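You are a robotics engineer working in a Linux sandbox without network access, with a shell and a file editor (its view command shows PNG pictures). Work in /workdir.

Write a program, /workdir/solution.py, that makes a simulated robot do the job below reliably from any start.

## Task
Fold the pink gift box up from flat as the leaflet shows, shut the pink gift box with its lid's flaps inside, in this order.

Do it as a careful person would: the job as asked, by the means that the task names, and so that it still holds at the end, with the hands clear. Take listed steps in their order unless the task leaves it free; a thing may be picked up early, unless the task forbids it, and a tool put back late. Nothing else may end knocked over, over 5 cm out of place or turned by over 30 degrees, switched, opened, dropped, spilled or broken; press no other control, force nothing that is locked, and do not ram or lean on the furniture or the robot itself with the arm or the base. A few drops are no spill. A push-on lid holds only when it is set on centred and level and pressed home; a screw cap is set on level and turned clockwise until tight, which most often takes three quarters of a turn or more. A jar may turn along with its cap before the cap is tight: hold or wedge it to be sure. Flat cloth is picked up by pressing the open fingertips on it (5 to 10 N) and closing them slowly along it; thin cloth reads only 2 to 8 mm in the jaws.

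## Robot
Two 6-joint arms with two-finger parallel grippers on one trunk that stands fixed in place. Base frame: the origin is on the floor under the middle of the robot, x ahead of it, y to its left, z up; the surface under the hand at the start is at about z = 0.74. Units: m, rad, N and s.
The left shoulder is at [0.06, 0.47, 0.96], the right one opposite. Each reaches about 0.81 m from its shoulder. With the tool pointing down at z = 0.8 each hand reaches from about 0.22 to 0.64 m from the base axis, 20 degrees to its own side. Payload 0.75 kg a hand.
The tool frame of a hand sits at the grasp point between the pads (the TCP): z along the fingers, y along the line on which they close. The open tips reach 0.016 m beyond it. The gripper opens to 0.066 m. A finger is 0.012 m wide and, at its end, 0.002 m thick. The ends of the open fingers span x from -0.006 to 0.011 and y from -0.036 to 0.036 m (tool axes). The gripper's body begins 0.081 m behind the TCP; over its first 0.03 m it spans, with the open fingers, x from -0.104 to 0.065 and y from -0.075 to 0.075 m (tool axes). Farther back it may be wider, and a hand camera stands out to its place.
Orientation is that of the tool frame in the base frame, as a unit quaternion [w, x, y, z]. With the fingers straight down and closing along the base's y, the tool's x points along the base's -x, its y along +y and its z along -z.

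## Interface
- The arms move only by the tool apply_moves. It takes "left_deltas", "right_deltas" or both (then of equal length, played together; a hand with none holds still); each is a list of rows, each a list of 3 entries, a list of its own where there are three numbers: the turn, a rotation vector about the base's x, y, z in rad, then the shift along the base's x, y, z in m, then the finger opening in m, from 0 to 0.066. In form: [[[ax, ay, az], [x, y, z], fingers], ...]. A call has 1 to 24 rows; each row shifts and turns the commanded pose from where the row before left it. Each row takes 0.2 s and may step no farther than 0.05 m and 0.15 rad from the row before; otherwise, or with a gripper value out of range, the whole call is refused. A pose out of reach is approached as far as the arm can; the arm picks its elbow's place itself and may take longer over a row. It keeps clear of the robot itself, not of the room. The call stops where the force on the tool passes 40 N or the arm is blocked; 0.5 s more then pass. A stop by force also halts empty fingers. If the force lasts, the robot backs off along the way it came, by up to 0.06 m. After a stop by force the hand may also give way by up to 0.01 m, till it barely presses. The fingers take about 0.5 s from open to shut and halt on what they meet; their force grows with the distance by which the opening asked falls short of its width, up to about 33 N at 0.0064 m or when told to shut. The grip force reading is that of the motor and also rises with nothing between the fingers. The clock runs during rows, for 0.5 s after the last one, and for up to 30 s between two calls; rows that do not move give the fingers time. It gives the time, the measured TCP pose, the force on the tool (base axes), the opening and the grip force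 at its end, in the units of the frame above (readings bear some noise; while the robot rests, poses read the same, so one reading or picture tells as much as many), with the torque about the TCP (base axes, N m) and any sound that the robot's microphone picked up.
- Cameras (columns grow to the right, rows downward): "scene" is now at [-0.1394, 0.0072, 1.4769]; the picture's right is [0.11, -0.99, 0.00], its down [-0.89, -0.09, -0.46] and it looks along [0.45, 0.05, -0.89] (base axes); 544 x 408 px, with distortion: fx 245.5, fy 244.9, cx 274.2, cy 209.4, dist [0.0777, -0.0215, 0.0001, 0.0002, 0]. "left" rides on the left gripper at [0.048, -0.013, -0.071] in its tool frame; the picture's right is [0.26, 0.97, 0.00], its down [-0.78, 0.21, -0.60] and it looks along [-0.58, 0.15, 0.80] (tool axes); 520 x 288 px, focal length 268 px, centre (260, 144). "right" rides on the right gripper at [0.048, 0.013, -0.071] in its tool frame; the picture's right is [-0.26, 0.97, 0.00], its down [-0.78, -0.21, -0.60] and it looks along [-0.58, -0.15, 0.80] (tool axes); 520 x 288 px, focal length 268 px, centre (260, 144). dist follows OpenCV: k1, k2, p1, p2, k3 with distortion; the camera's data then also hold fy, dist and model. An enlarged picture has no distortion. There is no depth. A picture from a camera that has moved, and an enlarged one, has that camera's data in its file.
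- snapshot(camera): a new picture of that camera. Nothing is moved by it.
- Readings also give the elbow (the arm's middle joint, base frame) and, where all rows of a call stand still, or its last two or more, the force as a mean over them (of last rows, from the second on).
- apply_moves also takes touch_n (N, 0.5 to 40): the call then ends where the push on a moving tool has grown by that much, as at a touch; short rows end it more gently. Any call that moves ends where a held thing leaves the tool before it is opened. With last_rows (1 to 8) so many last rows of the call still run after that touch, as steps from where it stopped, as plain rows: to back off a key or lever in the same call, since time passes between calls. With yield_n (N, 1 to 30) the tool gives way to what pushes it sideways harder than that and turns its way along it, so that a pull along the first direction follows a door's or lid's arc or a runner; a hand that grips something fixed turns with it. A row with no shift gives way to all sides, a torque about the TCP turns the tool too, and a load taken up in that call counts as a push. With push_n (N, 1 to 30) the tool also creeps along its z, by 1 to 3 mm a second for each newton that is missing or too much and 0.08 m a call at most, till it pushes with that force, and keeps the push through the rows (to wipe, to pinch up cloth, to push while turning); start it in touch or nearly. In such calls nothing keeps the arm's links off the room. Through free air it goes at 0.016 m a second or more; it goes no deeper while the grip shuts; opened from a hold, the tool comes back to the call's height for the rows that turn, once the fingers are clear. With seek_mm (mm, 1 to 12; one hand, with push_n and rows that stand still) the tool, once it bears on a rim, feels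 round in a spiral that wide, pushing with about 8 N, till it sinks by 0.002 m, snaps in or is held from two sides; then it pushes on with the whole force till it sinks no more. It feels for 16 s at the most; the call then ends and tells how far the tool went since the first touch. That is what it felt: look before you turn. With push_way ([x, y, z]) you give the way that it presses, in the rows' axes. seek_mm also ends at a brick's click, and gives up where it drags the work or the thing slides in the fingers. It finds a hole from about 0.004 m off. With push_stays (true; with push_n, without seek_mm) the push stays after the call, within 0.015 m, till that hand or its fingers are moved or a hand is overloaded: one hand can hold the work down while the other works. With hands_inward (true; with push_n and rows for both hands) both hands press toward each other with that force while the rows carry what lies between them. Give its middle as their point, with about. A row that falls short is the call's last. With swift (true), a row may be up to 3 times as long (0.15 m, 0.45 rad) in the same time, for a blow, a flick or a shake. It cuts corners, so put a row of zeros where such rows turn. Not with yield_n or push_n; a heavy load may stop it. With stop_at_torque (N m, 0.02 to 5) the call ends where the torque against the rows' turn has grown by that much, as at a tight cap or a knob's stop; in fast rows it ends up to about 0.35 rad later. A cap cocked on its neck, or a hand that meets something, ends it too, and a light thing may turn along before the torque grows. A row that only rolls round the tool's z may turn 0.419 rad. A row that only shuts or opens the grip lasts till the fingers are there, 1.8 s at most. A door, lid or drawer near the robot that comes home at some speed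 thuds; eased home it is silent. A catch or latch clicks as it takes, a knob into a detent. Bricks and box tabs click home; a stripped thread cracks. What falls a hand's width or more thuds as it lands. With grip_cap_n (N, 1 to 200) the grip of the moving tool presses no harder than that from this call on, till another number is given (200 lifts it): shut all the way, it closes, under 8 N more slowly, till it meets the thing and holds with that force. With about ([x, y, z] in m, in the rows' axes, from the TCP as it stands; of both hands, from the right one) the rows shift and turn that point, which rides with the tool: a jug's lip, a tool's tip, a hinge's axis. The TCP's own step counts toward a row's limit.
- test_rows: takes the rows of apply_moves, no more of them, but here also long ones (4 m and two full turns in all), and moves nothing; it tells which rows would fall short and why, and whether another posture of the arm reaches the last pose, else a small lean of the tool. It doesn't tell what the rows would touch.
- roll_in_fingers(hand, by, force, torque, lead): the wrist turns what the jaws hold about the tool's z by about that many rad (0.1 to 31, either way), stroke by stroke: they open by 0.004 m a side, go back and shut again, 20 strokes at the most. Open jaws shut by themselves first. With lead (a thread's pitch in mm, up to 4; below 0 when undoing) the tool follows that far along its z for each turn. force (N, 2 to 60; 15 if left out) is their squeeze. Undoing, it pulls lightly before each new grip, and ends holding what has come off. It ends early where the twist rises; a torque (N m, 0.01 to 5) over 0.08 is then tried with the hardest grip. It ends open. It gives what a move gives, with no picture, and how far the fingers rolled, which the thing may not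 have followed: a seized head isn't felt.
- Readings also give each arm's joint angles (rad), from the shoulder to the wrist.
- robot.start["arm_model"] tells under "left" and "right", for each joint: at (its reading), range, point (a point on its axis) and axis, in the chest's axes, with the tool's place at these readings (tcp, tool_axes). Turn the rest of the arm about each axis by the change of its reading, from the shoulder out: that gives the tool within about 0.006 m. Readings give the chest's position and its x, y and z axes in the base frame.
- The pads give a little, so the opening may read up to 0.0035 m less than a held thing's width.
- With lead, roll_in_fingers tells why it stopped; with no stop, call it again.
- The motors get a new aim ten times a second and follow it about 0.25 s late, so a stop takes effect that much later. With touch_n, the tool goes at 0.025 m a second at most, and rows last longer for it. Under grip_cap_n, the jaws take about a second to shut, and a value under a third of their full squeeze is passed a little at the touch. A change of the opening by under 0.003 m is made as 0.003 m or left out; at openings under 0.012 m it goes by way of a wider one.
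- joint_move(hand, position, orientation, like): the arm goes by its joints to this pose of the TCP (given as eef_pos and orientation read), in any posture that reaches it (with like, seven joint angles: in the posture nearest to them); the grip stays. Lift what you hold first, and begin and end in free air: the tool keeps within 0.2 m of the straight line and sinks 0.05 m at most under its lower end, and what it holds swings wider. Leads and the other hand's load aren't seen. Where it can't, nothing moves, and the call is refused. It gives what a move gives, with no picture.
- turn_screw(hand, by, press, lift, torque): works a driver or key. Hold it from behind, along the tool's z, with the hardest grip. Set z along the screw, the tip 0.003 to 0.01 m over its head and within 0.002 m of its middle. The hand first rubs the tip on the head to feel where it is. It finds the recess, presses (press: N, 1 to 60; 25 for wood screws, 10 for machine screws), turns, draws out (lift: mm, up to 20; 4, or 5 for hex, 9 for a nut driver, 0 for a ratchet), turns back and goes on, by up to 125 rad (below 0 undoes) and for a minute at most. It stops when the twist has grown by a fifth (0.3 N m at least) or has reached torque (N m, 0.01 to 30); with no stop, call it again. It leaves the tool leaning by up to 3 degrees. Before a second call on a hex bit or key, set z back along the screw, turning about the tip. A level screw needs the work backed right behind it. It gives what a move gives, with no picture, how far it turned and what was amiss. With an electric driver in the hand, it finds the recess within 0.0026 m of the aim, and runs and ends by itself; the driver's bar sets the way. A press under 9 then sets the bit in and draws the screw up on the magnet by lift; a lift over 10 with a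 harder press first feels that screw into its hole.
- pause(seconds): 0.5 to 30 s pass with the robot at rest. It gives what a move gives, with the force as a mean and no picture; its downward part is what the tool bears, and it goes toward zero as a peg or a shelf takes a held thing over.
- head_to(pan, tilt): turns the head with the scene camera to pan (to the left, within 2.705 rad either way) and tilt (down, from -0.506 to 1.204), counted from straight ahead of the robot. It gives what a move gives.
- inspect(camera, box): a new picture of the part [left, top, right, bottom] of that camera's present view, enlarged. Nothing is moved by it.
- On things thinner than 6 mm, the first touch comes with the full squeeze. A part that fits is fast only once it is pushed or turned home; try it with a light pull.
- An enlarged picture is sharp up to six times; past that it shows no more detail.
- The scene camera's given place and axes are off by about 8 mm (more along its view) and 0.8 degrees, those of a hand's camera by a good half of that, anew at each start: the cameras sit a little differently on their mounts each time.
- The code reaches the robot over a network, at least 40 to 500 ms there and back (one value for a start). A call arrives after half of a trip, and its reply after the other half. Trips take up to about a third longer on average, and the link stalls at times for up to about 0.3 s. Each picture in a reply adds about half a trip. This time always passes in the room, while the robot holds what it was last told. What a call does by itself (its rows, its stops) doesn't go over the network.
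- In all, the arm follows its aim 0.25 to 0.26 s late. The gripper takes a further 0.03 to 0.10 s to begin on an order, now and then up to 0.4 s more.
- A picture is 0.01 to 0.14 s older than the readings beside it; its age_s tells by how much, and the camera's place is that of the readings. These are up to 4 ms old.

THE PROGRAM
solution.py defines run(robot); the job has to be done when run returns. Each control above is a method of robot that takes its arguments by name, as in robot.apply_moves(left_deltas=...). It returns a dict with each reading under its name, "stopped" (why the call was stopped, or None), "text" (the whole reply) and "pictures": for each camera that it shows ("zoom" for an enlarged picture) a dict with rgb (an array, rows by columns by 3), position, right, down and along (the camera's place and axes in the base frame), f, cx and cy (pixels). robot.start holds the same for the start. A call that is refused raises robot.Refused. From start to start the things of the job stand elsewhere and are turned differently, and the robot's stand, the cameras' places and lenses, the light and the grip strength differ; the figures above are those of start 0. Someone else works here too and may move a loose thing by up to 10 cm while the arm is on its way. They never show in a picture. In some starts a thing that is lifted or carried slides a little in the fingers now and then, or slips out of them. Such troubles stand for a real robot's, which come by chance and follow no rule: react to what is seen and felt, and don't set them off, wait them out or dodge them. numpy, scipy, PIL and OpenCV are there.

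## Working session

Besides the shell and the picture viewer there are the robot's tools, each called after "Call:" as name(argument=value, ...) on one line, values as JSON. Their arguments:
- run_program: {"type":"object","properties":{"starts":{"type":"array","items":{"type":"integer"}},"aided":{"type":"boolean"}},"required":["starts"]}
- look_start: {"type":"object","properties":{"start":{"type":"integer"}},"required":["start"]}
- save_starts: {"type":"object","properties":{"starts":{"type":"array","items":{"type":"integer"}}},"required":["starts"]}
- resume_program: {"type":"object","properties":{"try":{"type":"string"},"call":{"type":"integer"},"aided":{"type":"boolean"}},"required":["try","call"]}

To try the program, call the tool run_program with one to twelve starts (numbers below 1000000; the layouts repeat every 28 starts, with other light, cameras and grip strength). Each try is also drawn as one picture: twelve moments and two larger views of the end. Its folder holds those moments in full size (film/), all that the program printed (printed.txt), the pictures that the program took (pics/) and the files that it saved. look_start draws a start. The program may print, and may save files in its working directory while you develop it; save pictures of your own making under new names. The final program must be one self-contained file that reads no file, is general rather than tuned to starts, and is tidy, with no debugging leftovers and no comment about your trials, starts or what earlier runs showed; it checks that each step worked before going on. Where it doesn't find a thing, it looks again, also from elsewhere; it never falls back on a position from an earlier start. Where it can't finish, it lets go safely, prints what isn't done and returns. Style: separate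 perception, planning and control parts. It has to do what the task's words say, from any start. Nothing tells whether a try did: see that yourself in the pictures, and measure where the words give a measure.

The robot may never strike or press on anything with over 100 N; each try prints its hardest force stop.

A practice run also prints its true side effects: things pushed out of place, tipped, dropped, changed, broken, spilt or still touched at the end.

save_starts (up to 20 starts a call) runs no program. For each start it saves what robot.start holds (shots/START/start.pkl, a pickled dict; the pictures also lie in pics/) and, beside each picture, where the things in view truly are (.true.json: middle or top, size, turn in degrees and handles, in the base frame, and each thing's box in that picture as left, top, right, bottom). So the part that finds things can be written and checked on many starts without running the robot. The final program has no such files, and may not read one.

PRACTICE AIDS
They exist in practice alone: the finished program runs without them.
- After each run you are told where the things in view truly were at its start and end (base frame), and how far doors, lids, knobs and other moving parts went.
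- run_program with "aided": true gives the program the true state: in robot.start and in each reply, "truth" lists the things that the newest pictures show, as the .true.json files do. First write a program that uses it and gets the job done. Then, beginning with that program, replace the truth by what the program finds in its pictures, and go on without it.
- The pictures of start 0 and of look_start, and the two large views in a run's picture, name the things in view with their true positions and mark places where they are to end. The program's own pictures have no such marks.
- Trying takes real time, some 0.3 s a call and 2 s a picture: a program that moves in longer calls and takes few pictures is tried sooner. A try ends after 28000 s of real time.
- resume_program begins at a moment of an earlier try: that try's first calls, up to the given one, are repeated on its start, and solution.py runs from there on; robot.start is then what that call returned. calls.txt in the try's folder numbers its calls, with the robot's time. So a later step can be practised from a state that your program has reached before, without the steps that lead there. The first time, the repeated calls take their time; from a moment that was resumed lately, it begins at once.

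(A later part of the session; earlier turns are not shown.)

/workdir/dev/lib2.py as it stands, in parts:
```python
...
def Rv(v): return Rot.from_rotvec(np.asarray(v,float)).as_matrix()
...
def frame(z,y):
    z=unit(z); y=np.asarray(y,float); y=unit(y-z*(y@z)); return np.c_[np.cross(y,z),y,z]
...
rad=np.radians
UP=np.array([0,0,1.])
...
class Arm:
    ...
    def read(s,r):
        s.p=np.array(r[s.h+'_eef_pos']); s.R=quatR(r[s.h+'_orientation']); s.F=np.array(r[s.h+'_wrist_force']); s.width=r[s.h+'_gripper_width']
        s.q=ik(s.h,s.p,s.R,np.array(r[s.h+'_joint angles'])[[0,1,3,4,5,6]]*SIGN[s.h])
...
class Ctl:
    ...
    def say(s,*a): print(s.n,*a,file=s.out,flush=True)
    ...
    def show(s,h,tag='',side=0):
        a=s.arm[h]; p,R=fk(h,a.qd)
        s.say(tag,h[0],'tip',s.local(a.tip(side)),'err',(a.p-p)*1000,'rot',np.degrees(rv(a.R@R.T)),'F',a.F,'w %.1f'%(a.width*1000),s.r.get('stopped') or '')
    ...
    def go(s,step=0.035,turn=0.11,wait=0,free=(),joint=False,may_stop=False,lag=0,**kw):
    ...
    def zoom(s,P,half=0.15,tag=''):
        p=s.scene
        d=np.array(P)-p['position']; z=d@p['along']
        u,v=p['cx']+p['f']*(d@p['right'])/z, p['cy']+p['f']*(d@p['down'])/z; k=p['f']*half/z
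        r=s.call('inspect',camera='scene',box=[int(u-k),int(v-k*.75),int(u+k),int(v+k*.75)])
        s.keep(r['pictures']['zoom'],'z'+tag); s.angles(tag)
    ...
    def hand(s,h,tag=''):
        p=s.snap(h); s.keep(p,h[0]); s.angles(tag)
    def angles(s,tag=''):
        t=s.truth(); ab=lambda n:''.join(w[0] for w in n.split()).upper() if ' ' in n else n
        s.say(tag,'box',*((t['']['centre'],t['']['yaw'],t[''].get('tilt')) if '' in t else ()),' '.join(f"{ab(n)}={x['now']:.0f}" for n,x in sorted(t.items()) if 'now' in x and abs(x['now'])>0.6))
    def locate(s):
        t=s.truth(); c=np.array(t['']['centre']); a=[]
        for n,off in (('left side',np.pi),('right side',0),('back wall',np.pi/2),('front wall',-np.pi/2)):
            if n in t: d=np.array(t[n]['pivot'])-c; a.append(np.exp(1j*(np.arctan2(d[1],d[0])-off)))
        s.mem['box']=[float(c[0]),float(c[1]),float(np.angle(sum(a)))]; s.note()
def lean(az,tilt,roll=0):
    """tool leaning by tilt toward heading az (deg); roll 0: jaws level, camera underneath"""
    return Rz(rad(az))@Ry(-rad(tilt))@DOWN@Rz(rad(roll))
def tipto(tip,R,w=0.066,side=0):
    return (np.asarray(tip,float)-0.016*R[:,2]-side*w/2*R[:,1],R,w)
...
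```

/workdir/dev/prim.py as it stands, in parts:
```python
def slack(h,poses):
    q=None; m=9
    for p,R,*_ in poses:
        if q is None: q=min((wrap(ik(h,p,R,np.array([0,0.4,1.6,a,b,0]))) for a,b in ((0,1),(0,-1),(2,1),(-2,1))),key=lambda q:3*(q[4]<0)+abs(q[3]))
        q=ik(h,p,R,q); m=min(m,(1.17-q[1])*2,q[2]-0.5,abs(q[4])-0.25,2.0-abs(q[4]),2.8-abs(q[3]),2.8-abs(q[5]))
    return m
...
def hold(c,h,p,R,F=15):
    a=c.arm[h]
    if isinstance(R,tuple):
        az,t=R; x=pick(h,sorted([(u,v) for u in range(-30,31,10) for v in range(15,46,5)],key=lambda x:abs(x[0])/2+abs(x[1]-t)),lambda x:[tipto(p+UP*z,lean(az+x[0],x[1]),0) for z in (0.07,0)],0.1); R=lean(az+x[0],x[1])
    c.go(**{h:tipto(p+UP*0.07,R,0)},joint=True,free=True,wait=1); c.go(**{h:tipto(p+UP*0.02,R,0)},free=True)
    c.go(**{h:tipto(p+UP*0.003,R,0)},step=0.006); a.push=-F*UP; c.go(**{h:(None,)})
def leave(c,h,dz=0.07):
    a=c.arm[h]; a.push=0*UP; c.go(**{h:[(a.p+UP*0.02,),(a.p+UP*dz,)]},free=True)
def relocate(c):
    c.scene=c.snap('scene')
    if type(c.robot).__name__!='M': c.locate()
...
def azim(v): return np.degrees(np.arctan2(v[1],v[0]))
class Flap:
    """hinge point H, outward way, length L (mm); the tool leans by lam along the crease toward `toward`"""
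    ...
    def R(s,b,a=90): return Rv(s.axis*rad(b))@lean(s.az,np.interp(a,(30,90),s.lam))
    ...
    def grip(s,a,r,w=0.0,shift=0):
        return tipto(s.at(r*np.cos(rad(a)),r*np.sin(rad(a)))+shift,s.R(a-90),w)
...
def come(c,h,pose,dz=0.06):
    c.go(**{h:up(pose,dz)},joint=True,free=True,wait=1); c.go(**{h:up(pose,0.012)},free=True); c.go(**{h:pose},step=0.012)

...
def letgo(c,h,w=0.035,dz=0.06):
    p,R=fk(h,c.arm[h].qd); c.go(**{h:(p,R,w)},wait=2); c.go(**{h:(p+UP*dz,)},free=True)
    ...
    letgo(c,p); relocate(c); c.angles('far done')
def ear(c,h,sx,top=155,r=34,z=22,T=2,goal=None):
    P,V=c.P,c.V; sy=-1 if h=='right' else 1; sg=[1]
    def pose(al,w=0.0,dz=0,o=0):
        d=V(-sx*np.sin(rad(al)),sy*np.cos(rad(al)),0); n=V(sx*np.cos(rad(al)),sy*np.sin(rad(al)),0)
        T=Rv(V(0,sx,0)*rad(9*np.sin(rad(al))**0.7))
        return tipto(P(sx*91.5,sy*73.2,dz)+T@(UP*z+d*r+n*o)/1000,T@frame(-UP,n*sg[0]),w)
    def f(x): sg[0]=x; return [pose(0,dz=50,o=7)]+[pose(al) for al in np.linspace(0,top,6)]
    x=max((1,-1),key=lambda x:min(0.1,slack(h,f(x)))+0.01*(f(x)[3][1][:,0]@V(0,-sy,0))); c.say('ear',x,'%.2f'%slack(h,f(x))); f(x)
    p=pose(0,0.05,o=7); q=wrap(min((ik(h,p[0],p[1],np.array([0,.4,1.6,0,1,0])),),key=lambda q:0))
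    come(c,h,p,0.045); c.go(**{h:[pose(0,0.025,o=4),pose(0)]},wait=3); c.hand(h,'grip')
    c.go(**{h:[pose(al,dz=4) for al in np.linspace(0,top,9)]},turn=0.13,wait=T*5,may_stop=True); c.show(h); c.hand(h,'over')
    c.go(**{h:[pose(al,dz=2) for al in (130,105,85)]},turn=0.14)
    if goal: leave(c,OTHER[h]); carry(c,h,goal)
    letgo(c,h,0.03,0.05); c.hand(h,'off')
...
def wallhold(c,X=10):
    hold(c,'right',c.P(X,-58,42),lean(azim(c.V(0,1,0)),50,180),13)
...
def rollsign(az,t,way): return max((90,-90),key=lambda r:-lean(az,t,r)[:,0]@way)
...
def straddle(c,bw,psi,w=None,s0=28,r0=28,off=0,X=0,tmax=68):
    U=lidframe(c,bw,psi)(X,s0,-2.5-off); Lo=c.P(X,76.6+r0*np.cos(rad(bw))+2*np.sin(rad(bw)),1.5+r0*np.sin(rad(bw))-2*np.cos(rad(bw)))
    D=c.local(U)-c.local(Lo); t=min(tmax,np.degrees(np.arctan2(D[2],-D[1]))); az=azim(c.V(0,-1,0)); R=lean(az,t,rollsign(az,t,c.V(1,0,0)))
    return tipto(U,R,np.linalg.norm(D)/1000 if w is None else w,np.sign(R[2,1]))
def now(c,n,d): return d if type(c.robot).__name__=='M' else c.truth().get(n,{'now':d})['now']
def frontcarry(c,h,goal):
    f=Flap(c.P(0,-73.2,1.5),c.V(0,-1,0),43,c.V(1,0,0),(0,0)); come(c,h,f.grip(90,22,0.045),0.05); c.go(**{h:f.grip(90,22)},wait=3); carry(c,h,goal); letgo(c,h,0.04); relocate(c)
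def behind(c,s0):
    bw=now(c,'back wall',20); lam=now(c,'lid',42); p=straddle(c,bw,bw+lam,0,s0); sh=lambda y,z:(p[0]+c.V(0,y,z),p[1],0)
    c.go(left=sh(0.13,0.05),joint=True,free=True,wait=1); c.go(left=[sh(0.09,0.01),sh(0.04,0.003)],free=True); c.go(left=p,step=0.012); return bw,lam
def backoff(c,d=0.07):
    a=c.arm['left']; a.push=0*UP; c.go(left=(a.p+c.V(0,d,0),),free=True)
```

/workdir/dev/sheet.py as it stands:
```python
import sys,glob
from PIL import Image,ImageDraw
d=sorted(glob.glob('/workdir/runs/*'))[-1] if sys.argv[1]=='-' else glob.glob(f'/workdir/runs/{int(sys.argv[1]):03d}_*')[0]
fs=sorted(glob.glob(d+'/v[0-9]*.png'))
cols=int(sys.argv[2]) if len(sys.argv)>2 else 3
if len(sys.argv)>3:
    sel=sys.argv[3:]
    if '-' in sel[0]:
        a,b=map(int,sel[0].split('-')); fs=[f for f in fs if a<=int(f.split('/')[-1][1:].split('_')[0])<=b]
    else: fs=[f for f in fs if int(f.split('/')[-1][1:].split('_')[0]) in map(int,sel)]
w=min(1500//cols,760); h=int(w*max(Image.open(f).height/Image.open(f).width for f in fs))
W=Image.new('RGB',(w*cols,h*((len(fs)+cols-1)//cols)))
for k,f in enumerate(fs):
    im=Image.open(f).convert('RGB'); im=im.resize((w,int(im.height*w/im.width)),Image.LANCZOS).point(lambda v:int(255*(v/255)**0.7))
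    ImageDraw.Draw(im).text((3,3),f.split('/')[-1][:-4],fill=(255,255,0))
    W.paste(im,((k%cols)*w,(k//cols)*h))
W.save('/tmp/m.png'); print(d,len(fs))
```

View /tmp/m.png

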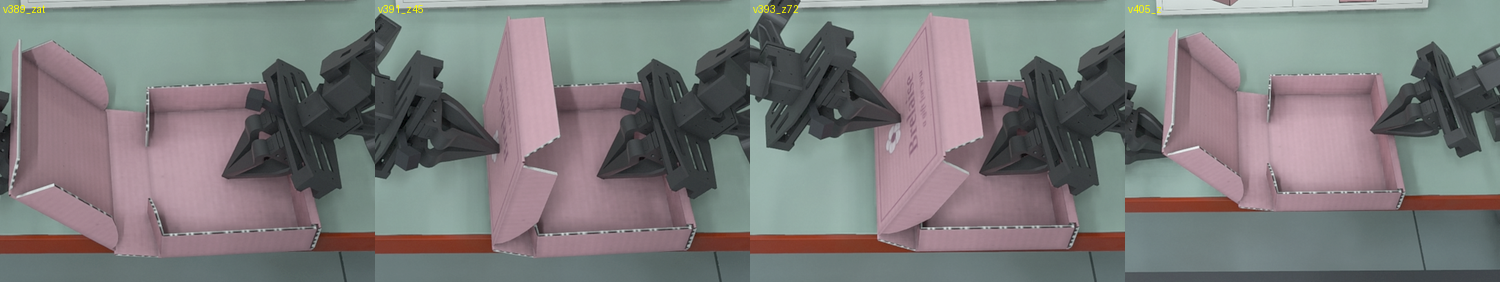

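```bash
cd /workdir; grep -h "over" runs/02[678]*/out.txt | cut -c1-140; sed -i 's/def ear(c,h,sx,top=155,r=34,z=22,T=2,goal=None):/def ear(c,h,sx,top=155,r=34,z=22,T=2,goal=None,tilt=9):/; s/rad(9\*np.sin/rad(tilt*np.sin/' dev/prim.py; cat dev/e15.py; cat > dev/e24.py <<'E'
def reear(c,h,sx,top,r=40,z=27):
    P,V=c.P,c.V; sy=1; sg=[1]
    def pose(al,w=0.0,dz=0,o=0):
        d=V(-sx*np.sin(rad(al)),sy*np.cos(rad(al)),0); n=V(sx*np.cos(rad(al)),sy*np.sin(rad(al)),0)
        return tipto(P(sx*91.5,sy*73.2,dz)+(UP*z+d*r+n*o)/1000,frame(-UP,n*sg[0]),w)
    def f(x): sg[0]=x; return [pose(83,dz=50)]+[pose(al) for al in np.linspace(83,top,6)]
    x=max((1,-1),key=lambda x:min(0.1,slack(h,f(x)))+0.01*(f(x)[1][1][:,0]@V(0,sy,0))); c.say('ear',x,'%.2f'%slack(h,f(x))); f(x)
    come(c,h,pose(83,0.03),0.045); c.go(**{h:pose(83)},wait=3)
    c.go(**{h:[pose(al,dz=1) for al in np.linspace(83,150,4)]},turn=0.13); c.hand(h,'150')
    for al in (160,170,top): c.go(**{h:pose(al,dz=1)},wait=1); c.hand(h,'%d'%al); c.show(h)
    c.go(**{h:[pose(al) for al in (150,130,105,90)]},turn=0.14); letgo(c,h,0.03,0.05); c.hand(h,'off')
def main(c):
    P,V=c.P,c.V; c.locate(); p='left'; g='right'; a=c.arm[p]; b=c.arm[g]; Z=lambda t:c.zoom(P(0,20,50),0.19,t)
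    c.go(left=(a.p+[0,0.05,0.1],)); c.go(left=tipto(P(-40,230,220),lean(-90,10)),joint=True)
    reear(c,g,-1,178); relocate(c); reear(c,g,1,178); relocate(c)
    hold(c,g,P(0,-8,3),lean(azim(V(0,1,0)),38,180),13)
    bw,lam=behind(c,65); Z('at'); c.show(p)
    c.go(left=[straddle(c,x,x+l,0,65) for x,l in ((30,45),(45,49))],step=0.012); Z('45'); c.show(p)
    c.go(left=[straddle(c,x,x+l,0,65) for x,l in ((60,52),(72,53))],step=0.012,wait=3); Z('72'); c.show(p)
    c.go(left=[straddle(c,x,x+l,0,65) for x,l in ((50,45),(30,40))],step=0.025); backoff(c); leave(c,g); relocate(c); c.angles('rest')
    assert now(c,'back wall',30)>22
    wallhold(c,0); bw,lam=behind(c,32); Z('at')
    c.go(left=[straddle(c,x,x+l,w,32) for x,l,w in ((55,46,0.01),(70,48,0.035),(80,50,None))],step=0.012); Z('80'); c.show(p)
    a.push=V(0,-4,0); b.push=b.push+V(0,2,0)
    c.go(left=[straddle(c,x,x+l,None,32) for x,l in ((86,50),(91,50))],right=(None,),step=0.006); Z('90'); c.show(p); c.show(g)
    for psi in (148,156):
        a.push=V(0,-4,-3); c.go(left=straddle(c,91,psi,None,32),step=0.006,wait=1); Z('%d'%psi); c.show(p)
E
dev/b e24 048 397; grep ear /tmp/mock/out.txt
```

```text
47 over box [0.422, 0.0, 0.741] 2.0 0 LS=135 RBE=1 RLW=10 RS=25
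68 over box [0.382, 0.006, 0.741] -4.0 0 LS=76 RBE=-1 RLW=10 RS=132
85 over box [0.404, 0.057, 0.742] -2.0 0 LS=76 RBE=150 RLW=10 RS=91
97 over box [0.401, 0.056, 0.741] 0.0 0 LBE=140 LS=87 RBE=85 RLW=10 RS=74
124 over box [0.387, -0.048, 0.746] 1.0 4 BW=4 LBE=80 LS=77 RBE=85 RFE=152 RS=89
136 over box [0.381, -0.053, 0.746] 0.0 1 BW=-2 LBE=80 LFE=155 LS=85 lid=4 RBE=85 RFE=84 RS=74
def main(c):
    P,V=c.P,c.V
    pair(c,0,91.5,43.3,goal=(0.395,0.055,0)); c.say(c.mem['box'])
    hold(c,'right',P(0,-140,3),(azim(V(0,1,0)),25),13); ear(c,'left',1); ear(c,'left',-1,goal=(0.395,-0.055,0)); relocate(c); c.say(c.mem['box'])
    hold(c,'left',P(0,150,3),(azim(V(0,-1,0)),25),13); ear(c,'right',1); ear(c,'right',-1); leave(c,'left'); c.zoom(P(0,0,0),0.25)
ok 35 lines t=84 {'left': [0.504, 0.578], 'right': [0.573, 0.575]} near singular: []
400 ear -1 0.52
418 ear 1 0.31
```

Call:
resume_program(try="runs/048_start0", call=397, aided=true)

```text
start 0: the program ran to its end; ended at 679 s after 57 calls; force stops 0; side effects: none; picture: runs/049_start0/film.png
truly, at the start (base frame, m): pink gift box middle [0.471, 0.002, 0.741], turned -1.0 degrees; pink gift box left front ear middle [0.356, -0.096, 0.741], turned to -0.0 degrees (shut 90.0, open 0.0); pink gift box inner wall middle [0.468, -0.146, 0.741], turned to 0.0 degrees (shut 90.0, open 0.0); pink gift box wall top middle [0.468, -0.122, 0.741], turned to -0.0 degrees (shut 90.0, open 0.0); pink gift box left back ear middle [0.36, 0.102, 0.741], turned to 0.0 degrees (shut 90.0, open 0.0); pink gift box front wall middle [0.469, -0.097, 0.741], turned to -0.0 degrees (shut 90.0, open 0.0); pink gift box left lid wing middle [0.372, 0.198, 0.741], turned to 0.0 degrees (shut 90.0, open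 0.0); pink gift box left side middle [0.358, 0.004, 0.741], turned to 0.0 degrees (shut 90.0, open 0.0); pink gift box back wall middle [0.473, 0.1, 0.741], turned to -0.0 degrees (shut 90.0, open 0.0); pink gift box lid middle [0.475, 0.193, 0.741], turned to 0.0 degrees (shut 90.0, open 0.0); pink gift box right front ear middle [0.582, -0.101, 0.741], turned to -0.0 degrees (shut 90.0, open 0.0); pink gift box lid flap middle [0.477, 0.281, 0.741], turned to 0.0 degrees (shut 90.0, open 0.0); pink gift box right side middle [0.584, -0.001, 0.741], turned to 0.0 degrees (shut 90.0, open 0.0); pink gift box right back ear middle [0.586, 0.097, 0.741], turned to 0.0 degrees (shut 90.0, open 0.0); pink gift box right lid wing middle [0.579, 0.193, 0.741], turned to 0.0 degrees (shut 90.0, open 0.0); leaflet middle [0.743, -0.09, 0.873], turned -89.0 degrees
truly, at the end (base frame, m): pink gift box middle [0.398, -0.155, 0.741], turned 4.0 degrees; pink gift box wall top middle [0.403, -0.228, 0.785], turned to 85.4 degrees (shut 90.0, open 0.0); pink gift box lid flap middle [0.384, 0.04, 0.883], turned to 57.5 degrees (shut 90.0, open 0.0); pink gift box lid middle [0.387, 0.005, 0.809], turned to 41.9 degrees (shut 90.0, open 0.0); pink gift box inner wall middle [0.403, -0.224, 0.764], turned to 93.6 degrees (shut 90.0, open 0.0); pink gift box front wall middle [0.403, -0.232, 0.763], turned to 89.3 degrees (shut 90.0, open 0.0); pink gift box left lid wing middle [0.302, -0.013, 0.821], turned to 96.0 degrees (shut 90.0, open 0.0); pink gift box left side middle [0.306, -0.161, 0.763], turned to 89.0 degrees (shut 90.0, open 0.0); pink gift box right side middle [0.489, -0.149, 0.763], turned to 88.7 degrees (shut 90.0, open 0.0); pink gift box right back ear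 middle [0.46, -0.075, 0.763], turned to 85.1 degrees (shut 90.0, open 0.0); pink gift box left back ear middle [0.325, -0.082, 0.763], turned to 79.9 degrees (shut 90.0, open 0.0); pink gift box back wall middle [0.391, -0.057, 0.746], turned to 12.7 degrees (shut 90.0, open 0.0); pink gift box right lid wing middle [0.477, 0.0, 0.821], turned to 79.9 degrees (shut 90.0, open 0.0); leaflet middle [0.743, -0.09, 0.873], turned -89.0 degrees
truly, parts that move: pink gift box left front ear turns from 90 (shut) to 0 (open) degrees: -0 at the start, -0 to -0 on the way, -0 at the end; pink gift box inner wall turns from 90 (shut) to 0 (open) degrees: 0 at the start, 0 to 93.6 on the way, 93.6 at the end; pink gift box wall top turns from 90 (shut) to 0 (open) degrees: -0 at the start, -0 to 85.4 on the way, 85.4 at the end; pink gift box left back ear turns from 90 (shut) to 0 (open) degrees: 0 at the start, 0 to 91.8 on the way, 79.9 at the end; pink gift box front wall turns from 90 (shut) to 0 (open) degrees: -0 at the start, -0 to 89.4 on the way, 89.3 at the end; pink gift box left lid wing turns from 90 (shut) to 0 (open) degrees: 0 at the start, 0 to 96.1 on the way, 96 at the end; pink gift box left side turns from 90 (shut) to 0 (open) degrees: 0 at the start, 0 to 90.9 on the way, 89 at the end; pink gift box back wall turns from 90 (shut) to 0 (open) degrees: -0 at the start, -0 to 31.2 on the way, 12.7 at the end
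```

```bash
cd /workdir; dev/o | sed 's/ LLW=9[0-9]//;s/ LF=5[0-9]//'; python3 dev/sheet.py - 4
```

```text
400 ear -1 0.52
407 150 box [0.389, -0.132, 0.741] 3.0 0 BW=11 IW=94 LBE=81 LS=91 lid=37 RBE=85 RLW=80 WT=85
409 160 box [0.389, -0.132, 0.741] 3.0 0 BW=11 IW=94 LBE=81 LS=91 lid=37 RBE=85 RLW=80 WT=85
409 r tip [-78.6 35.8 31.5] err [-0.5 -0.3 3.5] rot [2.1 0.9 0.] F [5.7 8.9 -5.3] w 0.0 
411 170 box [0.389, -0.132, 0.741] 3.0 0 BW=11 IW=94 LBE=81 LS=91 lid=37 RBE=85 RLW=80 WT=85
411 r tip [-84.9 33.7 31.5] err [-0.1 -0.7 3.5] rot [2.2 0.7 0.2] F [6.7 8.6 -3.9] w 0.0 
413 178 box [0.389, -0.132, 0.741] 3.0 0 BW=11 IW=94 LBE=81 LS=91 lid=37 RBE=85 RLW=80 WT=85
413 r tip [-91.1 33.7 31.6] err [-0.8 -0.3 3.6] rot [2.7 0.8 0.2] F [5.1 7.4 -3.4] w 0.0 
417 off box [0.383, -0.121, 0.741] 0.0 0 BW=11 IW=94 LBE=81 LS=91 lid=38 RLW=80 WT=85
418 ear 1 0.36
425 150 box [0.486, -0.175, 0.748] 55.0 4 BW=11 IW=94 LBE=81 LS=91 lid=38 RBE=95 RLW=80 WT=85
427 160 box [0.489, -0.174, 0.748] 58.0 4 BW=11 IW=94 LBE=81 LS=91 lid=38 RBE=104 RLW=80 WT=85
427 r tip [80. 37.9 27.] err [2.7 2.4 -1.] rot [-0.4 1.8 -0.4] F [-12.1 -10.4 3.8] w 1.8 
429 170 box [0.494, -0.174, 0.748] 60.0 4 BW=11 IW=94 LBE=81 LS=91 lid=38 RBE=111 RLW=80 WT=85
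429 r tip [86.2 35.7 26.8] err [2.2 2. -1.2] rot [-0.5 2. -0.6] F [-11.6 -10.7 2.4] w 1.8 
431 178 box [0.501, -0.173, 0.748] 64.0 4 BW=11 IW=94 LBE=80 LS=91 lid=38 RBE=115 RLW=80 WT=85
431 r tip [91.1 34.1 27.2] err [1.6 1.1 -0.8] rot [-0.8 2.1 -0.5] F [-12.8 -11.8 1.2] w 1.8 
435 off box [0.393, -0.137, 0.741] 7.0 0 BW=11 IW=94 LBE=80 LS=91 lid=38 RBE=84 RLW=80 WT=85
444 at box [0.392, -0.139, 0.741] 7.0 0 BW=11 IW=94 LBE=80 LS=91 lid=38 RBE=84 RLW=80 WT=85
444 l tip [-0.8 164.7 56.3] err [-0.9 1. -0.5] rot [0.4 -0.1 -0.2] F [-4.6 5.5 3.4] w 0.0 
446 45 box [0.392, -0.139, 0.741] 7.0 0 BW=25 IW=94 LBE=81 lid=75 RBE=84 RLW=80 WT=85
446 l tip [1. 106.1 92.2] err [0.9 1.2 -4.6] rot [0.4 0.4 0.] F [-5.9 7.9 4.1] w 0.0 
448 72 box [0.399, -0.155, 0.741] 4.0 0 BW=31 IW=94 LBE=92 lid=82 RBE=85 RLW=80 WT=85
448 l tip [38.5 72.5 94.1] err [35.1 22.3 -2.8] rot [0.5 0.5 3.6] F [-6.6 21.2 8.1] w 0.0 
452 rest box [0.398, -0.155, 0.741] 4.0 0 BW=13 IW=94 LBE=80 lid=42 RBE=85 RLW=80 WT=85
452 AssertionError
454 box [0.398, -0.155, 0.741] 4.0 0 BW=13 IW=94 LBE=80 lid=42 RBE=85 RLW=80 WT=85
/workdir/runs/049_start0 14
```

View /tmp/m.png

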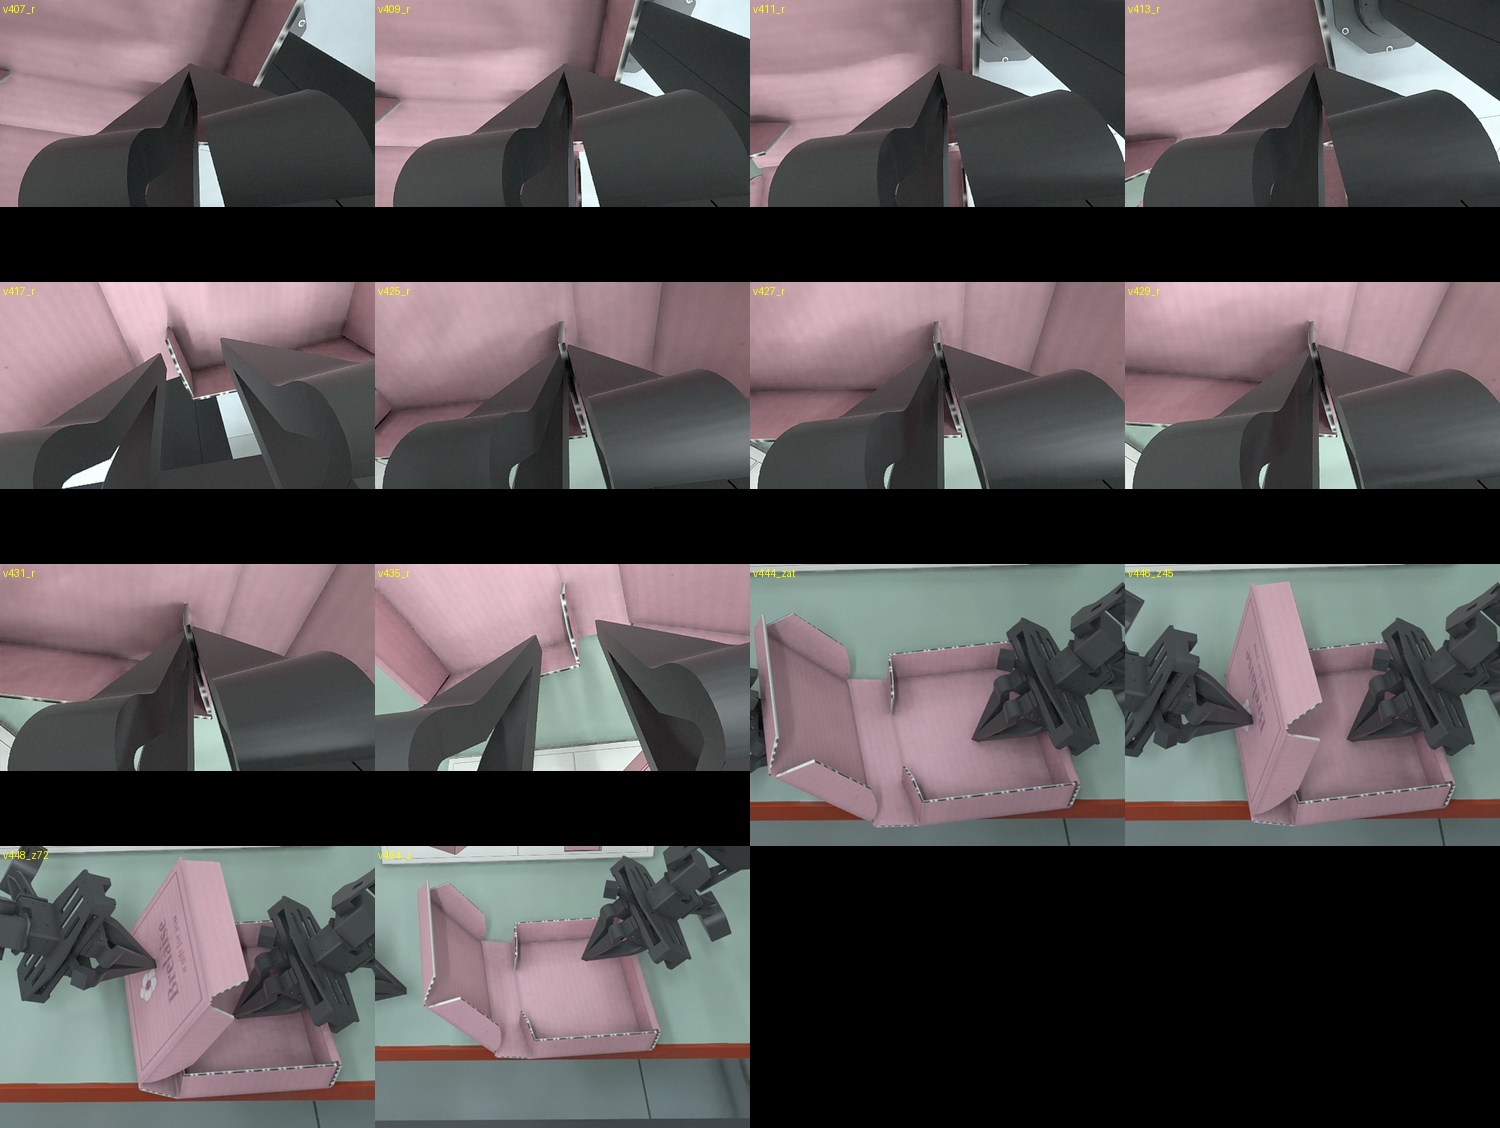

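```bash
cd /workdir; grep -H "BW=[1-9][0-9]" runs/03[5-9]*/out.txt runs/04[0-3]*/out.txt | sed 's/runs.//;s/_start0.out.txt//;s/  */ /g;s/\[ /[/g;s/FW=[0-9]* //;s/IW=9[01] //;s/ WT=8[78]//;s/ RS=\(89\|90\)//;s/ LS=\(89\|90\)//;s/ [LR]FE=\(90\|89\)//g;s/box \[[^]]*\]//' | cut -c1-110 | head -30; python3 - <<'E'
import json,glob
f=glob.glob('/workdir/shots/0/pics/*scene*.true.json')[0]
for x in json.load(open(f)) if isinstance(json.load(open(f)),list) else json.load(open(f))['things']:
    if 'back' in x['name'] or 'left side' in x['name'] or 'left lid wing' in x['name']: print(x)
E
```

```text
036:330 bw  -4.0 0 BW=61 IW=92 LBE=87 LLW=60 lid=57 LF=4 RBE=87 RLW=61
036:332 lam  -4.0 0 BW=27 IW=92 LBE=82 LLW=60 lid=86 LF=10 RBE=86 RLW=61
036:336 off  -4.0 0 BW=30 IW=92 LBE=82 LLW=60 lid=44 LF=25 RBE=86 RLW=61
036:340  -4.0 0 BW=30 IW=92 LBE=82 LLW=60 lid=43 LF=25 RBE=85 RLW=60
036:349  -86.0 0 BW=29 IW=94 LBE=82 LLW=60 lid=42 LF=25 RBE=85 RLW=60 WT=85
037:343 45  -3.0 0 BW=17 LBE=79 LLW=60 lid=27 LF=54 RBE=85 RLW=60
037:345 100  -3.0 0 BW=23 LBE=80 LLW=60 lid=77 LF=54 RBE=85 RLW=60
037:347 end  -3.0 0 BW=21 LBE=80 LLW=60 lid=108 LF=54 RBE=85 RLW=60
037:349 free  -1.0 0 BW=15 LBE=80 LLW=60 lid=109 LF=54 RBE=85 RLW=60
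{'name': 'pink gift box left back ear', 'centre': [0.36, 0.102, 0.741], 'handles': [[0.37, 0.12, 0.741]], 'moves': 'turns', 'axis': [1.0, -0.02, 0.0], 'pivot': [0.359, 0.077, 0.741], 'now': 0.0, 'shut_open': [90.0, 0.0], 'box': [259, 175, 273, 185]}
{'name': 'pink gift box left lid wing', 'centre': [0.372, 0.198, 0.741], 'handles': [[0.362, 0.208, 0.741]], 'moves': 'turns', 'axis': [0.02, 1.0, 0.0], 'pivot': [0.388, 0.195, 0.741], 'now': 0.0, 'shut_open': [90.0, 0.0], 'box': [225, 170, 260, 180]}
{'name': 'pink gift box left side', 'centre': [0.358, 0.004, 0.741], 'moves': 'turns', 'axis': [0.02, 1.0, 0.0], 'pivot': [0.38, 0.004, 0.741], 'now': 0.0, 'shut_open': [90.0, 0.0], 'box': [272, 176, 314, 190]}
{'name': 'pink gift box back wall', 'centre': [0.473, 0.1, 0.741], 'moves': 'turns', 'axis': [1.0, -0.02, 0.0], 'pivot': [0.473, 0.078, 0.741], 'now': -0.0, 'shut_open': [90.0, 0.0], 'box': [261, 137, 279, 176]}
{'name': 'pink gift box right back ear', 'centre': [0.586, 0.097, 0.741], 'handles': [[0.582, 0.115, 0.741]], 'moves': 'turns', 'axis': [1.0, -0.02, 0.0], 'pivot': [0.587, 0.072, 0.741], 'now': 0.0, 'shut_open': [90.0, 0.0], 'box': [267, 129, 280, 138]}
```

```bash
cd /workdir; python3 - <<'E'
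s=open('dev/e24.py').read()
s=s.replace("0.01*(f(x)[1][1][:,0]@V(0,sy,0))","0.01*(f(x)[-1][1][:,0]@V(0,-sy,0))").replace("r=40,z=27","r=36,z=24")
s=s.replace("    reear(c,g,-1,178); relocate(c); reear(c,g,1,178); relocate(c)\n","    frontcarry(c,g,(0.385,-0.035,0)); wallhold(c,0); relocate(c); reear(c,p,-1,176); relocate(c); reear(c,p,1,176); c.go(left=tipto(P(-40,230,260),lean(-90,10)),joint=True); leave(c,g); relocate(c)\n")
s=s.replace("c.go(left=(a.p+[0,0.05,0.1],)); c.go(left=tipto(P(-40,230,220),lean(-90,10)),joint=True)","c.go(left=(a.p+[0,0.07,0.0],)); c.go(left=(a.p+[0,0,0.17],)); c.go(left=tipto(P(-40,200,240),lean(-90,10)),joint=True,free=True,wait=1)")
s=s.replace("come(c,h,pose(83,0.03),0.045)","c.go(**{h:pose(83,0.03,170)},joint=True); come(c,h,pose(83,0.03),0.045)").replace("letgo(c,h,0.03,0.05); c.hand(h,'off')","letgo(c,h,0.03,0.15); c.hand(h,'off')")
s=s.replace("    bw,lam=behind(c,65)","    c.go(left=tipto(P(0,330,200),lean(-90,40,90)),joint=True); bw,lam=behind(c,65)")
s=s.replace("for al in (160,170,top): c.go(**{h:pose(al,dz=1)},wait=1); c.hand(h,'%d'%al); c.show(h)","for al in (163,top): c.go(**{h:pose(al,dz=1)},wait=1); c.hand(h,'%d'%al)")
open('dev/e24.py','w').write(s)
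E
dev/b e24 049 452; grep ear /tmp/mock/out.txt; sed -i 's/ > *\/dev\/null//; s/| cut -c1-150/| sed "s\/ LLW=9[0-9]\/\/;s\/ IW=9[34]\/\/;s\/ WT=85\/\/" | cut -c1-150/' dev/o
```

```text
['490 ValueError: left limit [-0.9  1.2  0.4  0.   1.5 -1.6] at [458.5   7.  781. ]'] 8 lines t=50 {'left': [0.605, 0.932], 'right': [0.491, 0.684]} near singular: [('lfar', 486), ('lfar', 487)]
469 ear 1 0.69
485 ear 1 -0.35
```

```bash
cd /workdir; sed -i 's/ relocate(c); reear(c,p,1,176);//' dev/e24.py; dev/b e24 049 452
```

```text
ok 22 lines t=92 {'left': [0.548, 0.597], 'right': [0.491, 0.499]} near singular: []
```

Call:
resume_program(try="runs/049_start0", call=452, aided=true)

```text
start 0: the program ran to its end; ended at 776 s after 56 calls; force stops 0; side effects: none; picture: runs/050_start0/film.png
truly, at the start (base frame, m): pink gift box middle [0.471, 0.002, 0.741], turned -1.0 degrees; pink gift box left front ear middle [0.356, -0.096, 0.741], turned to -0.0 degrees (shut 90.0, open 0.0); pink gift box inner wall middle [0.468, -0.146, 0.741], turned to 0.0 degrees (shut 90.0, open 0.0); pink gift box wall top middle [0.468, -0.122, 0.741], turned to -0.0 degrees (shut 90.0, open 0.0); pink gift box left back ear middle [0.36, 0.102, 0.741], turned to 0.0 degrees (shut 90.0, open 0.0); pink gift box front wall middle [0.469, -0.097, 0.741], turned to -0.0 degrees (shut 90.0, open 0.0); pink gift box left lid wing middle [0.372, 0.198, 0.741], turned to 0.0 degrees (shut 90.0, open 0.0); pink gift box left side middle [0.358, 0.004, 0.741], turned to 0.0 degrees (shut 90.0, open 0.0); pink gift box back wall middle [0.473, 0.1, 0.741], turned to -0.0 degrees (shut 90.0, open 0.0); pink gift box lid middle [0.475, 0.193, 0.741], turned to 0.0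 degrees (shut 90.0, open 0.0); pink gift box right front ear middle [0.582, -0.101, 0.741], turned to -0.0 degrees (shut 90.0, open 0.0); pink gift box lid flap middle [0.477, 0.281, 0.741], turned to 0.0 degrees (shut 90.0, open 0.0); pink gift box right side middle [0.584, -0.001, 0.741], turned to 0.0 degrees (shut 90.0, open 0.0); pink gift box right back ear middle [0.586, 0.097, 0.741], turned to 0.0 degrees (shut 90.0, open 0.0); pink gift box right lid wing middle [0.579, 0.193, 0.741], turned to 0.0 degrees (shut 90.0, open 0.0); leaflet middle [0.743, -0.09, 0.873], turned -89.0 degrees
truly, at the end (base frame, m): pink gift box middle [0.388, -0.054, 0.741], turned -2.0 degrees; pink gift box lid middle [0.395, 0.106, 0.809], turned to 41.9 degrees (shut 90.0, open 0.0); pink gift box wall top middle [0.385, -0.128, 0.785], turned to 84.4 degrees (shut 90.0, open 0.0); pink gift box lid flap middle [0.396, 0.141, 0.883], turned to 57.4 degrees (shut 90.0, open 0.0); pink gift box inner wall middle [0.385, -0.124, 0.764], turned to 94.6 degrees (shut 90.0, open 0.0); pink gift box front wall middle [0.385, -0.131, 0.763], turned to 89.3 degrees (shut 90.0, open 0.0); pink gift box left side middle [0.296, -0.05, 0.763], turned to 88.8 degrees (shut 90.0, open 0.0); pink gift box right side middle [0.48, -0.058, 0.763], turned to 88.7 degrees (shut 90.0, open 0.0); pink gift box left lid wing middle [0.309, 0.098, 0.821], turned to 96.0 degrees (shut 90.0, open 0.0); pink gift box right lid wing middle [0.484, 0.091, 0.821], turned to 79.7 degrees (shut 90.0, open 0.0); pink gift box left back ear middle [0.323, 0.023, 0.763], turned to 87.2 degrees (shut 90.0, open 0.0); pink gift box right back ear middle [0.459, 0.018, 0.763], turned to 84.9 degrees (shut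 90.0, open 0.0); pink gift box back wall middle [0.392, 0.043, 0.746], turned to 12.6 degrees (shut 90.0, open 0.0); leaflet middle [0.743, -0.09, 0.873], turned -89.0 degrees; blue vent cap middle [0.495, 0.56, 0.748], turned -90.0 degrees
truly, parts that move: pink gift box left front ear turns from 90 (shut) to 0 (open) degrees: -0 at the start, -0 to 89.5 on the way, 89.5 at the end; pink gift box inner wall turns from 90 (shut) to 0 (open) degrees: 0 at the start, 0 to 96.3 on the way, 94.6 at the end; pink gift box wall top turns from 90 (shut) to 0 (open) degrees: -0 at the start, -0 to 85.4 on the way, 84.4 at the end; pink gift box left back ear turns from 90 (shut) to 0 (open) degrees: 0 at the start, 0 to 148.1 on the way, 87.2 at the end; pink gift box front wall turns from 90 (shut) to 0 (open) degrees: -0 at the start, -0 to 89.3 on the way, 89.3 at the end; pink gift box left lid wing turns from 90 (shut) to 0 (open) degrees: 0 at the start, 0 to 96.1 on the way, 96 at the end; pink gift box left side turns from 90 (shut) to 0 (open) degrees: 0 at the start, 0 to 90.9 on the way, 88.8 at the end; pink gift box back wall turns from 90 (shut) to 0 (open) degrees: -0 at the start, -0 to 31.8 on the way, 12.6 at the end
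```

```bash
cd /workdir; dev/o | sed 's/ LF=5[0-9]//'; python3 dev/sheet.py - 4
```

```text
469 ear 1 0.63
476 150 box [0.388, -0.047, 0.742] 2.0 0 BW=12 IW=95 LBE=147 lid=41 RBE=85 RLW=80 WT=84
478 163 box [0.39, -0.049, 0.742] 0.0 0 BW=12 IW=95 LBE=148 lid=40 RBE=85 RLW=80 WT=84
480 176 box [0.39, -0.048, 0.742] -2.0 0 BW=12 IW=95 LBE=148 lid=40 RBE=85 RLW=80 WT=84
484 off box [0.389, -0.048, 0.741] -2.0 0 BW=12 IW=95 LBE=87 lid=40 RBE=85 RLW=80 WT=84
498 at box [0.389, -0.05, 0.741] -2.0 0 BW=12 IW=95 LBE=87 lid=40 RBE=85 RLW=80 WT=84
498 l tip [1.3 161.8 56.8] err [1.3 0.4 -2.4] rot [0.2 0.2 0.1] F [-5.8 3. 4.5] w 0.0 
500 45 box [0.388, -0.05, 0.741] -2.0 0 BW=25 IW=95 LBE=87 lid=74 RBE=85 RLW=80 WT=84
500 l tip [6.3 108.5 94.6] err [6.2 3.4 -2.2] rot [0.3 -0.1 0.4] F [0.4 2.6 -6.6] w 0.0 
502 72 box [0.389, -0.053, 0.741] -2.0 0 BW=32 IW=95 LBE=92 lid=81 RBE=85 RLW=80 WT=84
502 l tip [42.1 90.3 93.5] err [41.8 34.3 -3.4] rot [0.5 0.1 5.3] F [-5.1 21.7 9.2] w 0.0 
506 rest box [0.388, -0.054, 0.741] -2.0 0 BW=13 IW=95 LBE=87 lid=42 RBE=85 RLW=80 WT=84
506 AssertionError
508 box [0.388, -0.054, 0.741] -2.0 0 BW=13 IW=95 LBE=87 lid=42 RBE=85 RLW=80 WT=84
/workdir/runs/050_start0 8
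```

View /tmp/m.png

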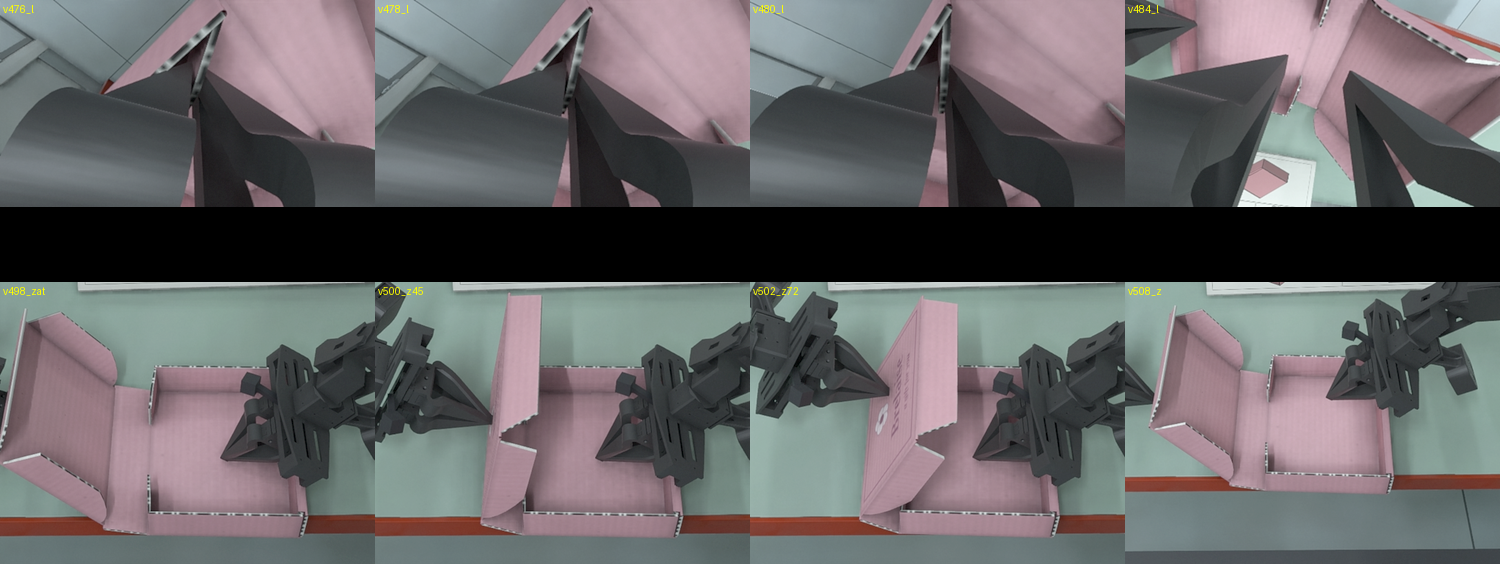

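```bash
cd /workdir; cat >> dev/prim.py <<'E'
def tilt(c,h,top=100,X=-20):
    f=Flap(c.P(X,-73.2,1.5),c.V(0,-1,0),43,c.V(1,0,0),(0,0)); p,R,_=f.grip(90,16); O=c.P(0,76.6,0); a=c.arm[h]
    def pose(g): T=Rv(c.V(-1,0,0)*rad(g)); return O+T@(p-O),T@R,0
    come(c,h,f.grip(90,16,0.045),0.055); c.go(**{h:pose(0)},wait=3)
    c.go(**{h:[pose(g) for g in np.linspace(0,45,5)]},step=0.02); c.zoom(c.P(0,60,50),0.22,'t45'); c.show(h); a.push=-4*UP
    c.go(**{h:[pose(g) for g in np.linspace(45,top,6)]},step=0.02,wait=5); c.zoom(c.P(0,60,50),0.22,'top'); c.show(h); a.push=0*UP
    c.go(**{h:[pose(g) for g in np.linspace(top,0,10)]},step=0.03); letgo(c,h,0.04,0.18); relocate(c); c.angles('tilted')
def shove(c,bw,t,w,r=30,off=0,X=0):
    az=azim(c.V(0,-1,0)); R=lean(az,t,rollsign(az,t,c.V(1,0,0))); o=1.5+off
    return tipto(c.P(X,76.6+r*np.cos(rad(bw))+o*np.sin(rad(bw)),1.5+r*np.sin(rad(bw))-o*np.cos(rad(bw))),R,w,-np.sign(R[2,1]))
E
cat > dev/e25.py <<'E'
def main(c):
    P,V=c.P,c.V; c.locate(); p='left'; g='right'; a=c.arm[p]; b=c.arm[g]; Z=lambda t:c.zoom(P(0,20,50),0.19,t)
    c.go(left=(a.p+[0,0.07,0.0],)); c.go(left=(a.p+[0,0.05,0.2],)); c.go(left=tipto(P(-40,300,280),lean(-90,10)),joint=True,free=True,wait=1)
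    frontcarry(c,g,(0.385,0.07,0)); c.go(right=tipto(P(-20,-260,150),lean(90,20)),joint=True)
    c.go(left=tipto(P(-20,-50,230),lean(0,0)),joint=True); tilt(c,p,98)
    wallhold(c,0); relocate(c); bw=now(c,'back wall',45)
    s=shove(c,bw,62,0,36); sh=lambda y,z:(s[0]+V(0,y,z),s[1],0)
    c.go(left=tipto(P(0,200,260),lean(-90,20)),joint=True); c.go(left=sh(0.15,0.10),joint=True,free=True,wait=1); c.go(left=[sh(0.11,0.02),sh(0.04,0.003)],free=True); c.go(left=s,step=0.012); Z('at'); c.show(p)
    a.push=V(0,-2,0); c.go(left=[shove(c,x,62,0,r) for x,r in ((60,35),(75,34))],step=0.006); Z('75'); c.show(p)
    a.push=V(0,-5,0); b.push=b.push+V(0,3,0)
    c.go(left=[shove(c,x,62,0,33) for x in (85,92)],right=(None,),step=0.006); Z('90'); c.show(p); c.show(g)
    for t,w in ((62,0.03),(58,0.042),(52,0.044),(45,0.044)):
        c.go(left=shove(c,92,t,w,33),turn=0.04,wait=2); Z('t%d'%t); c.show(p)
E
dev/b e25 050 506
```

```text
ok 20 lines t=72 {'left': [0.597, 0.568], 'right': [0.571, 0.574]} near singular: [('lfar', 520), ('lfar', 521), ('lfar', 531), ('lfar', 539)]
```

```bash
cd /workdir; sed -i 's/(45,0.044))/(45,0.044),(38,0.044))/; s/(0.385,0.07,0)/(0.375,0.075,0)/; s/P(-20,-50,230),lean(0,0)/P(-30,-20,230),lean(0,0)/' dev/e25.py; dev/b e25 050 506
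```

```text
ok 22 lines t=74 {'left': [0.588, 0.552], 'right': [0.57, 0.557]} near singular: [('lfar', 531)]
```

Call:
resume_program(try="runs/050_start0", call=506, aided=true)

```text
start 0: the program ran to its end; ended at 851 s after 37 calls; force stops 1, the hardest at 40 N; side effects: gift box roll is still touched; picture: runs/051_start0/film.png
truly, at the start (base frame, m): pink gift box middle [0.471, 0.002, 0.741], turned -1.0 degrees; pink gift box left front ear middle [0.356, -0.096, 0.741], turned to -0.0 degrees (shut 90.0, open 0.0); pink gift box inner wall middle [0.468, -0.146, 0.741], turned to 0.0 degrees (shut 90.0, open 0.0); pink gift box wall top middle [0.468, -0.122, 0.741], turned to -0.0 degrees (shut 90.0, open 0.0); pink gift box left back ear middle [0.36, 0.102, 0.741], turned to 0.0 degrees (shut 90.0, open 0.0); pink gift box front wall middle [0.469, -0.097, 0.741], turned to -0.0 degrees (shut 90.0, open 0.0); pink gift box left lid wing middle [0.372, 0.198, 0.741], turned to 0.0 degrees (shut 90.0, open 0.0); pink gift box left side middle [0.358, 0.004, 0.741], turned to 0.0 degrees (shut 90.0, open 0.0); pink gift box back wall middle [0.473, 0.1, 0.741], turned to -0.0 degrees (shut 90.0, open 0.0); pink gift box lid middle [0.475, 0.193, 0.741], turned to 0.0 degrees (shut 90.0, open 0.0); pink gift box right front ear middle [0.582, -0.101, 0.741], turned to -0.0 degrees (shut 90.0, open 0.0); pink gift box lid flap middle [0.477, 0.281, 0.741], turned to 0.0 degrees (shut 90.0, open 0.0); pink gift box right side middle [0.584, -0.001, 0.741], turned to 0.0 degrees (shut 90.0, open 0.0); pink gift box right back ear middle [0.586, 0.097, 0.741], turned to 0.0 degrees (shut 90.0, open 0.0); pink gift box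 right lid wing middle [0.579, 0.193, 0.741], turned to 0.0 degrees (shut 90.0, open 0.0); leaflet middle [0.743, -0.09, 0.873], turned -89.0 degrees
truly, at the end (base frame, m): pink gift box middle [0.38, 0.06, 0.741], turned 0.0 degrees; pink gift box wall top middle [0.38, -0.014, 0.785], turned to 83.3 degrees (shut 90.0, open 0.0); pink gift box inner wall middle [0.38, -0.01, 0.764], turned to 95.7 degrees (shut 90.0, open 0.0); pink gift box front wall middle [0.38, -0.017, 0.763], turned to 89.4 degrees (shut 90.0, open 0.0); pink gift box lid middle [0.379, 0.194, 0.835], turned to 35.6 degrees (shut 90.0, open 0.0); pink gift box back wall middle [0.379, 0.154, 0.754], turned to 35.9 degrees (shut 90.0, open 0.0); pink gift box left side middle [0.288, 0.059, 0.763], turned to 88.8 degrees (shut 90.0, open 0.0); pink gift box left lid wing middle [0.294, 0.179, 0.842], turned to 95.9 degrees (shut 90.0, open 0.0); pink gift box right side middle [0.472, 0.06, 0.763], turned to 88.8 degrees (shut 90.0, open 0.0); pink gift box left back ear middle [0.312, 0.134, 0.763], turned to 86.5 degrees (shut 90.0, open 0.0); pink gift box right back ear middle [0.447, 0.135, 0.763], turned to 84.9 degrees (shut 90.0, open 0.0); pink gift box right lid wing middle [0.469, 0.18, 0.842], turned to 79.7 degrees (shut 90.0, open 0.0); pink gift box lid flap middle [0.379, 0.206, 0.916], turned to 57.5 degrees (shut 90.0, open 0.0); leaflet middle [0.743, -0.09, 0.873], turned -89.0 degrees; refill bottle middle [0.585, 0.56, 0.767], turned -90.0 degrees; parts block middle [0.53, 0.66, 0.763], turned -90.0 degrees
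truly, parts that move: pink gift box left front ear turns from 90 (shut) to 0 (open) degrees: -0 at the start, -0 to -0 on the way, -0 at the end; pink gift box inner wall turns from 90 (shut) to 0 (open) degrees: 0 at the start, 0 to 100.7 on the way, 95.7 at the end; pink gift box wall top turns from 90 (shut) to 0 (open) degrees: -0 at the start, -0 to 85.4 on the way, 83.3 at the end; pink gift box left back ear turns from 90 (shut) to 0 (open) degrees: 0 at the start, 0 to 148.1 on the way, 86.5 at the end; pink gift box front wall turns from 90 (shut) to 0 (open) degrees: -0 at the start, -0 to 90.6 on the way, 89.4 at the end; pink gift box left lid wing turns from 90 (shut) to 0 (open) degrees: 0 at the start, 0 to 96 on the way, 95.9 at the end; pink gift box left side turns from 90 (shut) to 0 (open) degrees: 0 at the start, 0 to 89.1 on the way, 88.8 at the end; pink gift box back wall turns from 90 (shut) to 0 (open) degrees: -0 at the start, -0 to 87 on the way, 35.9 at the end
```

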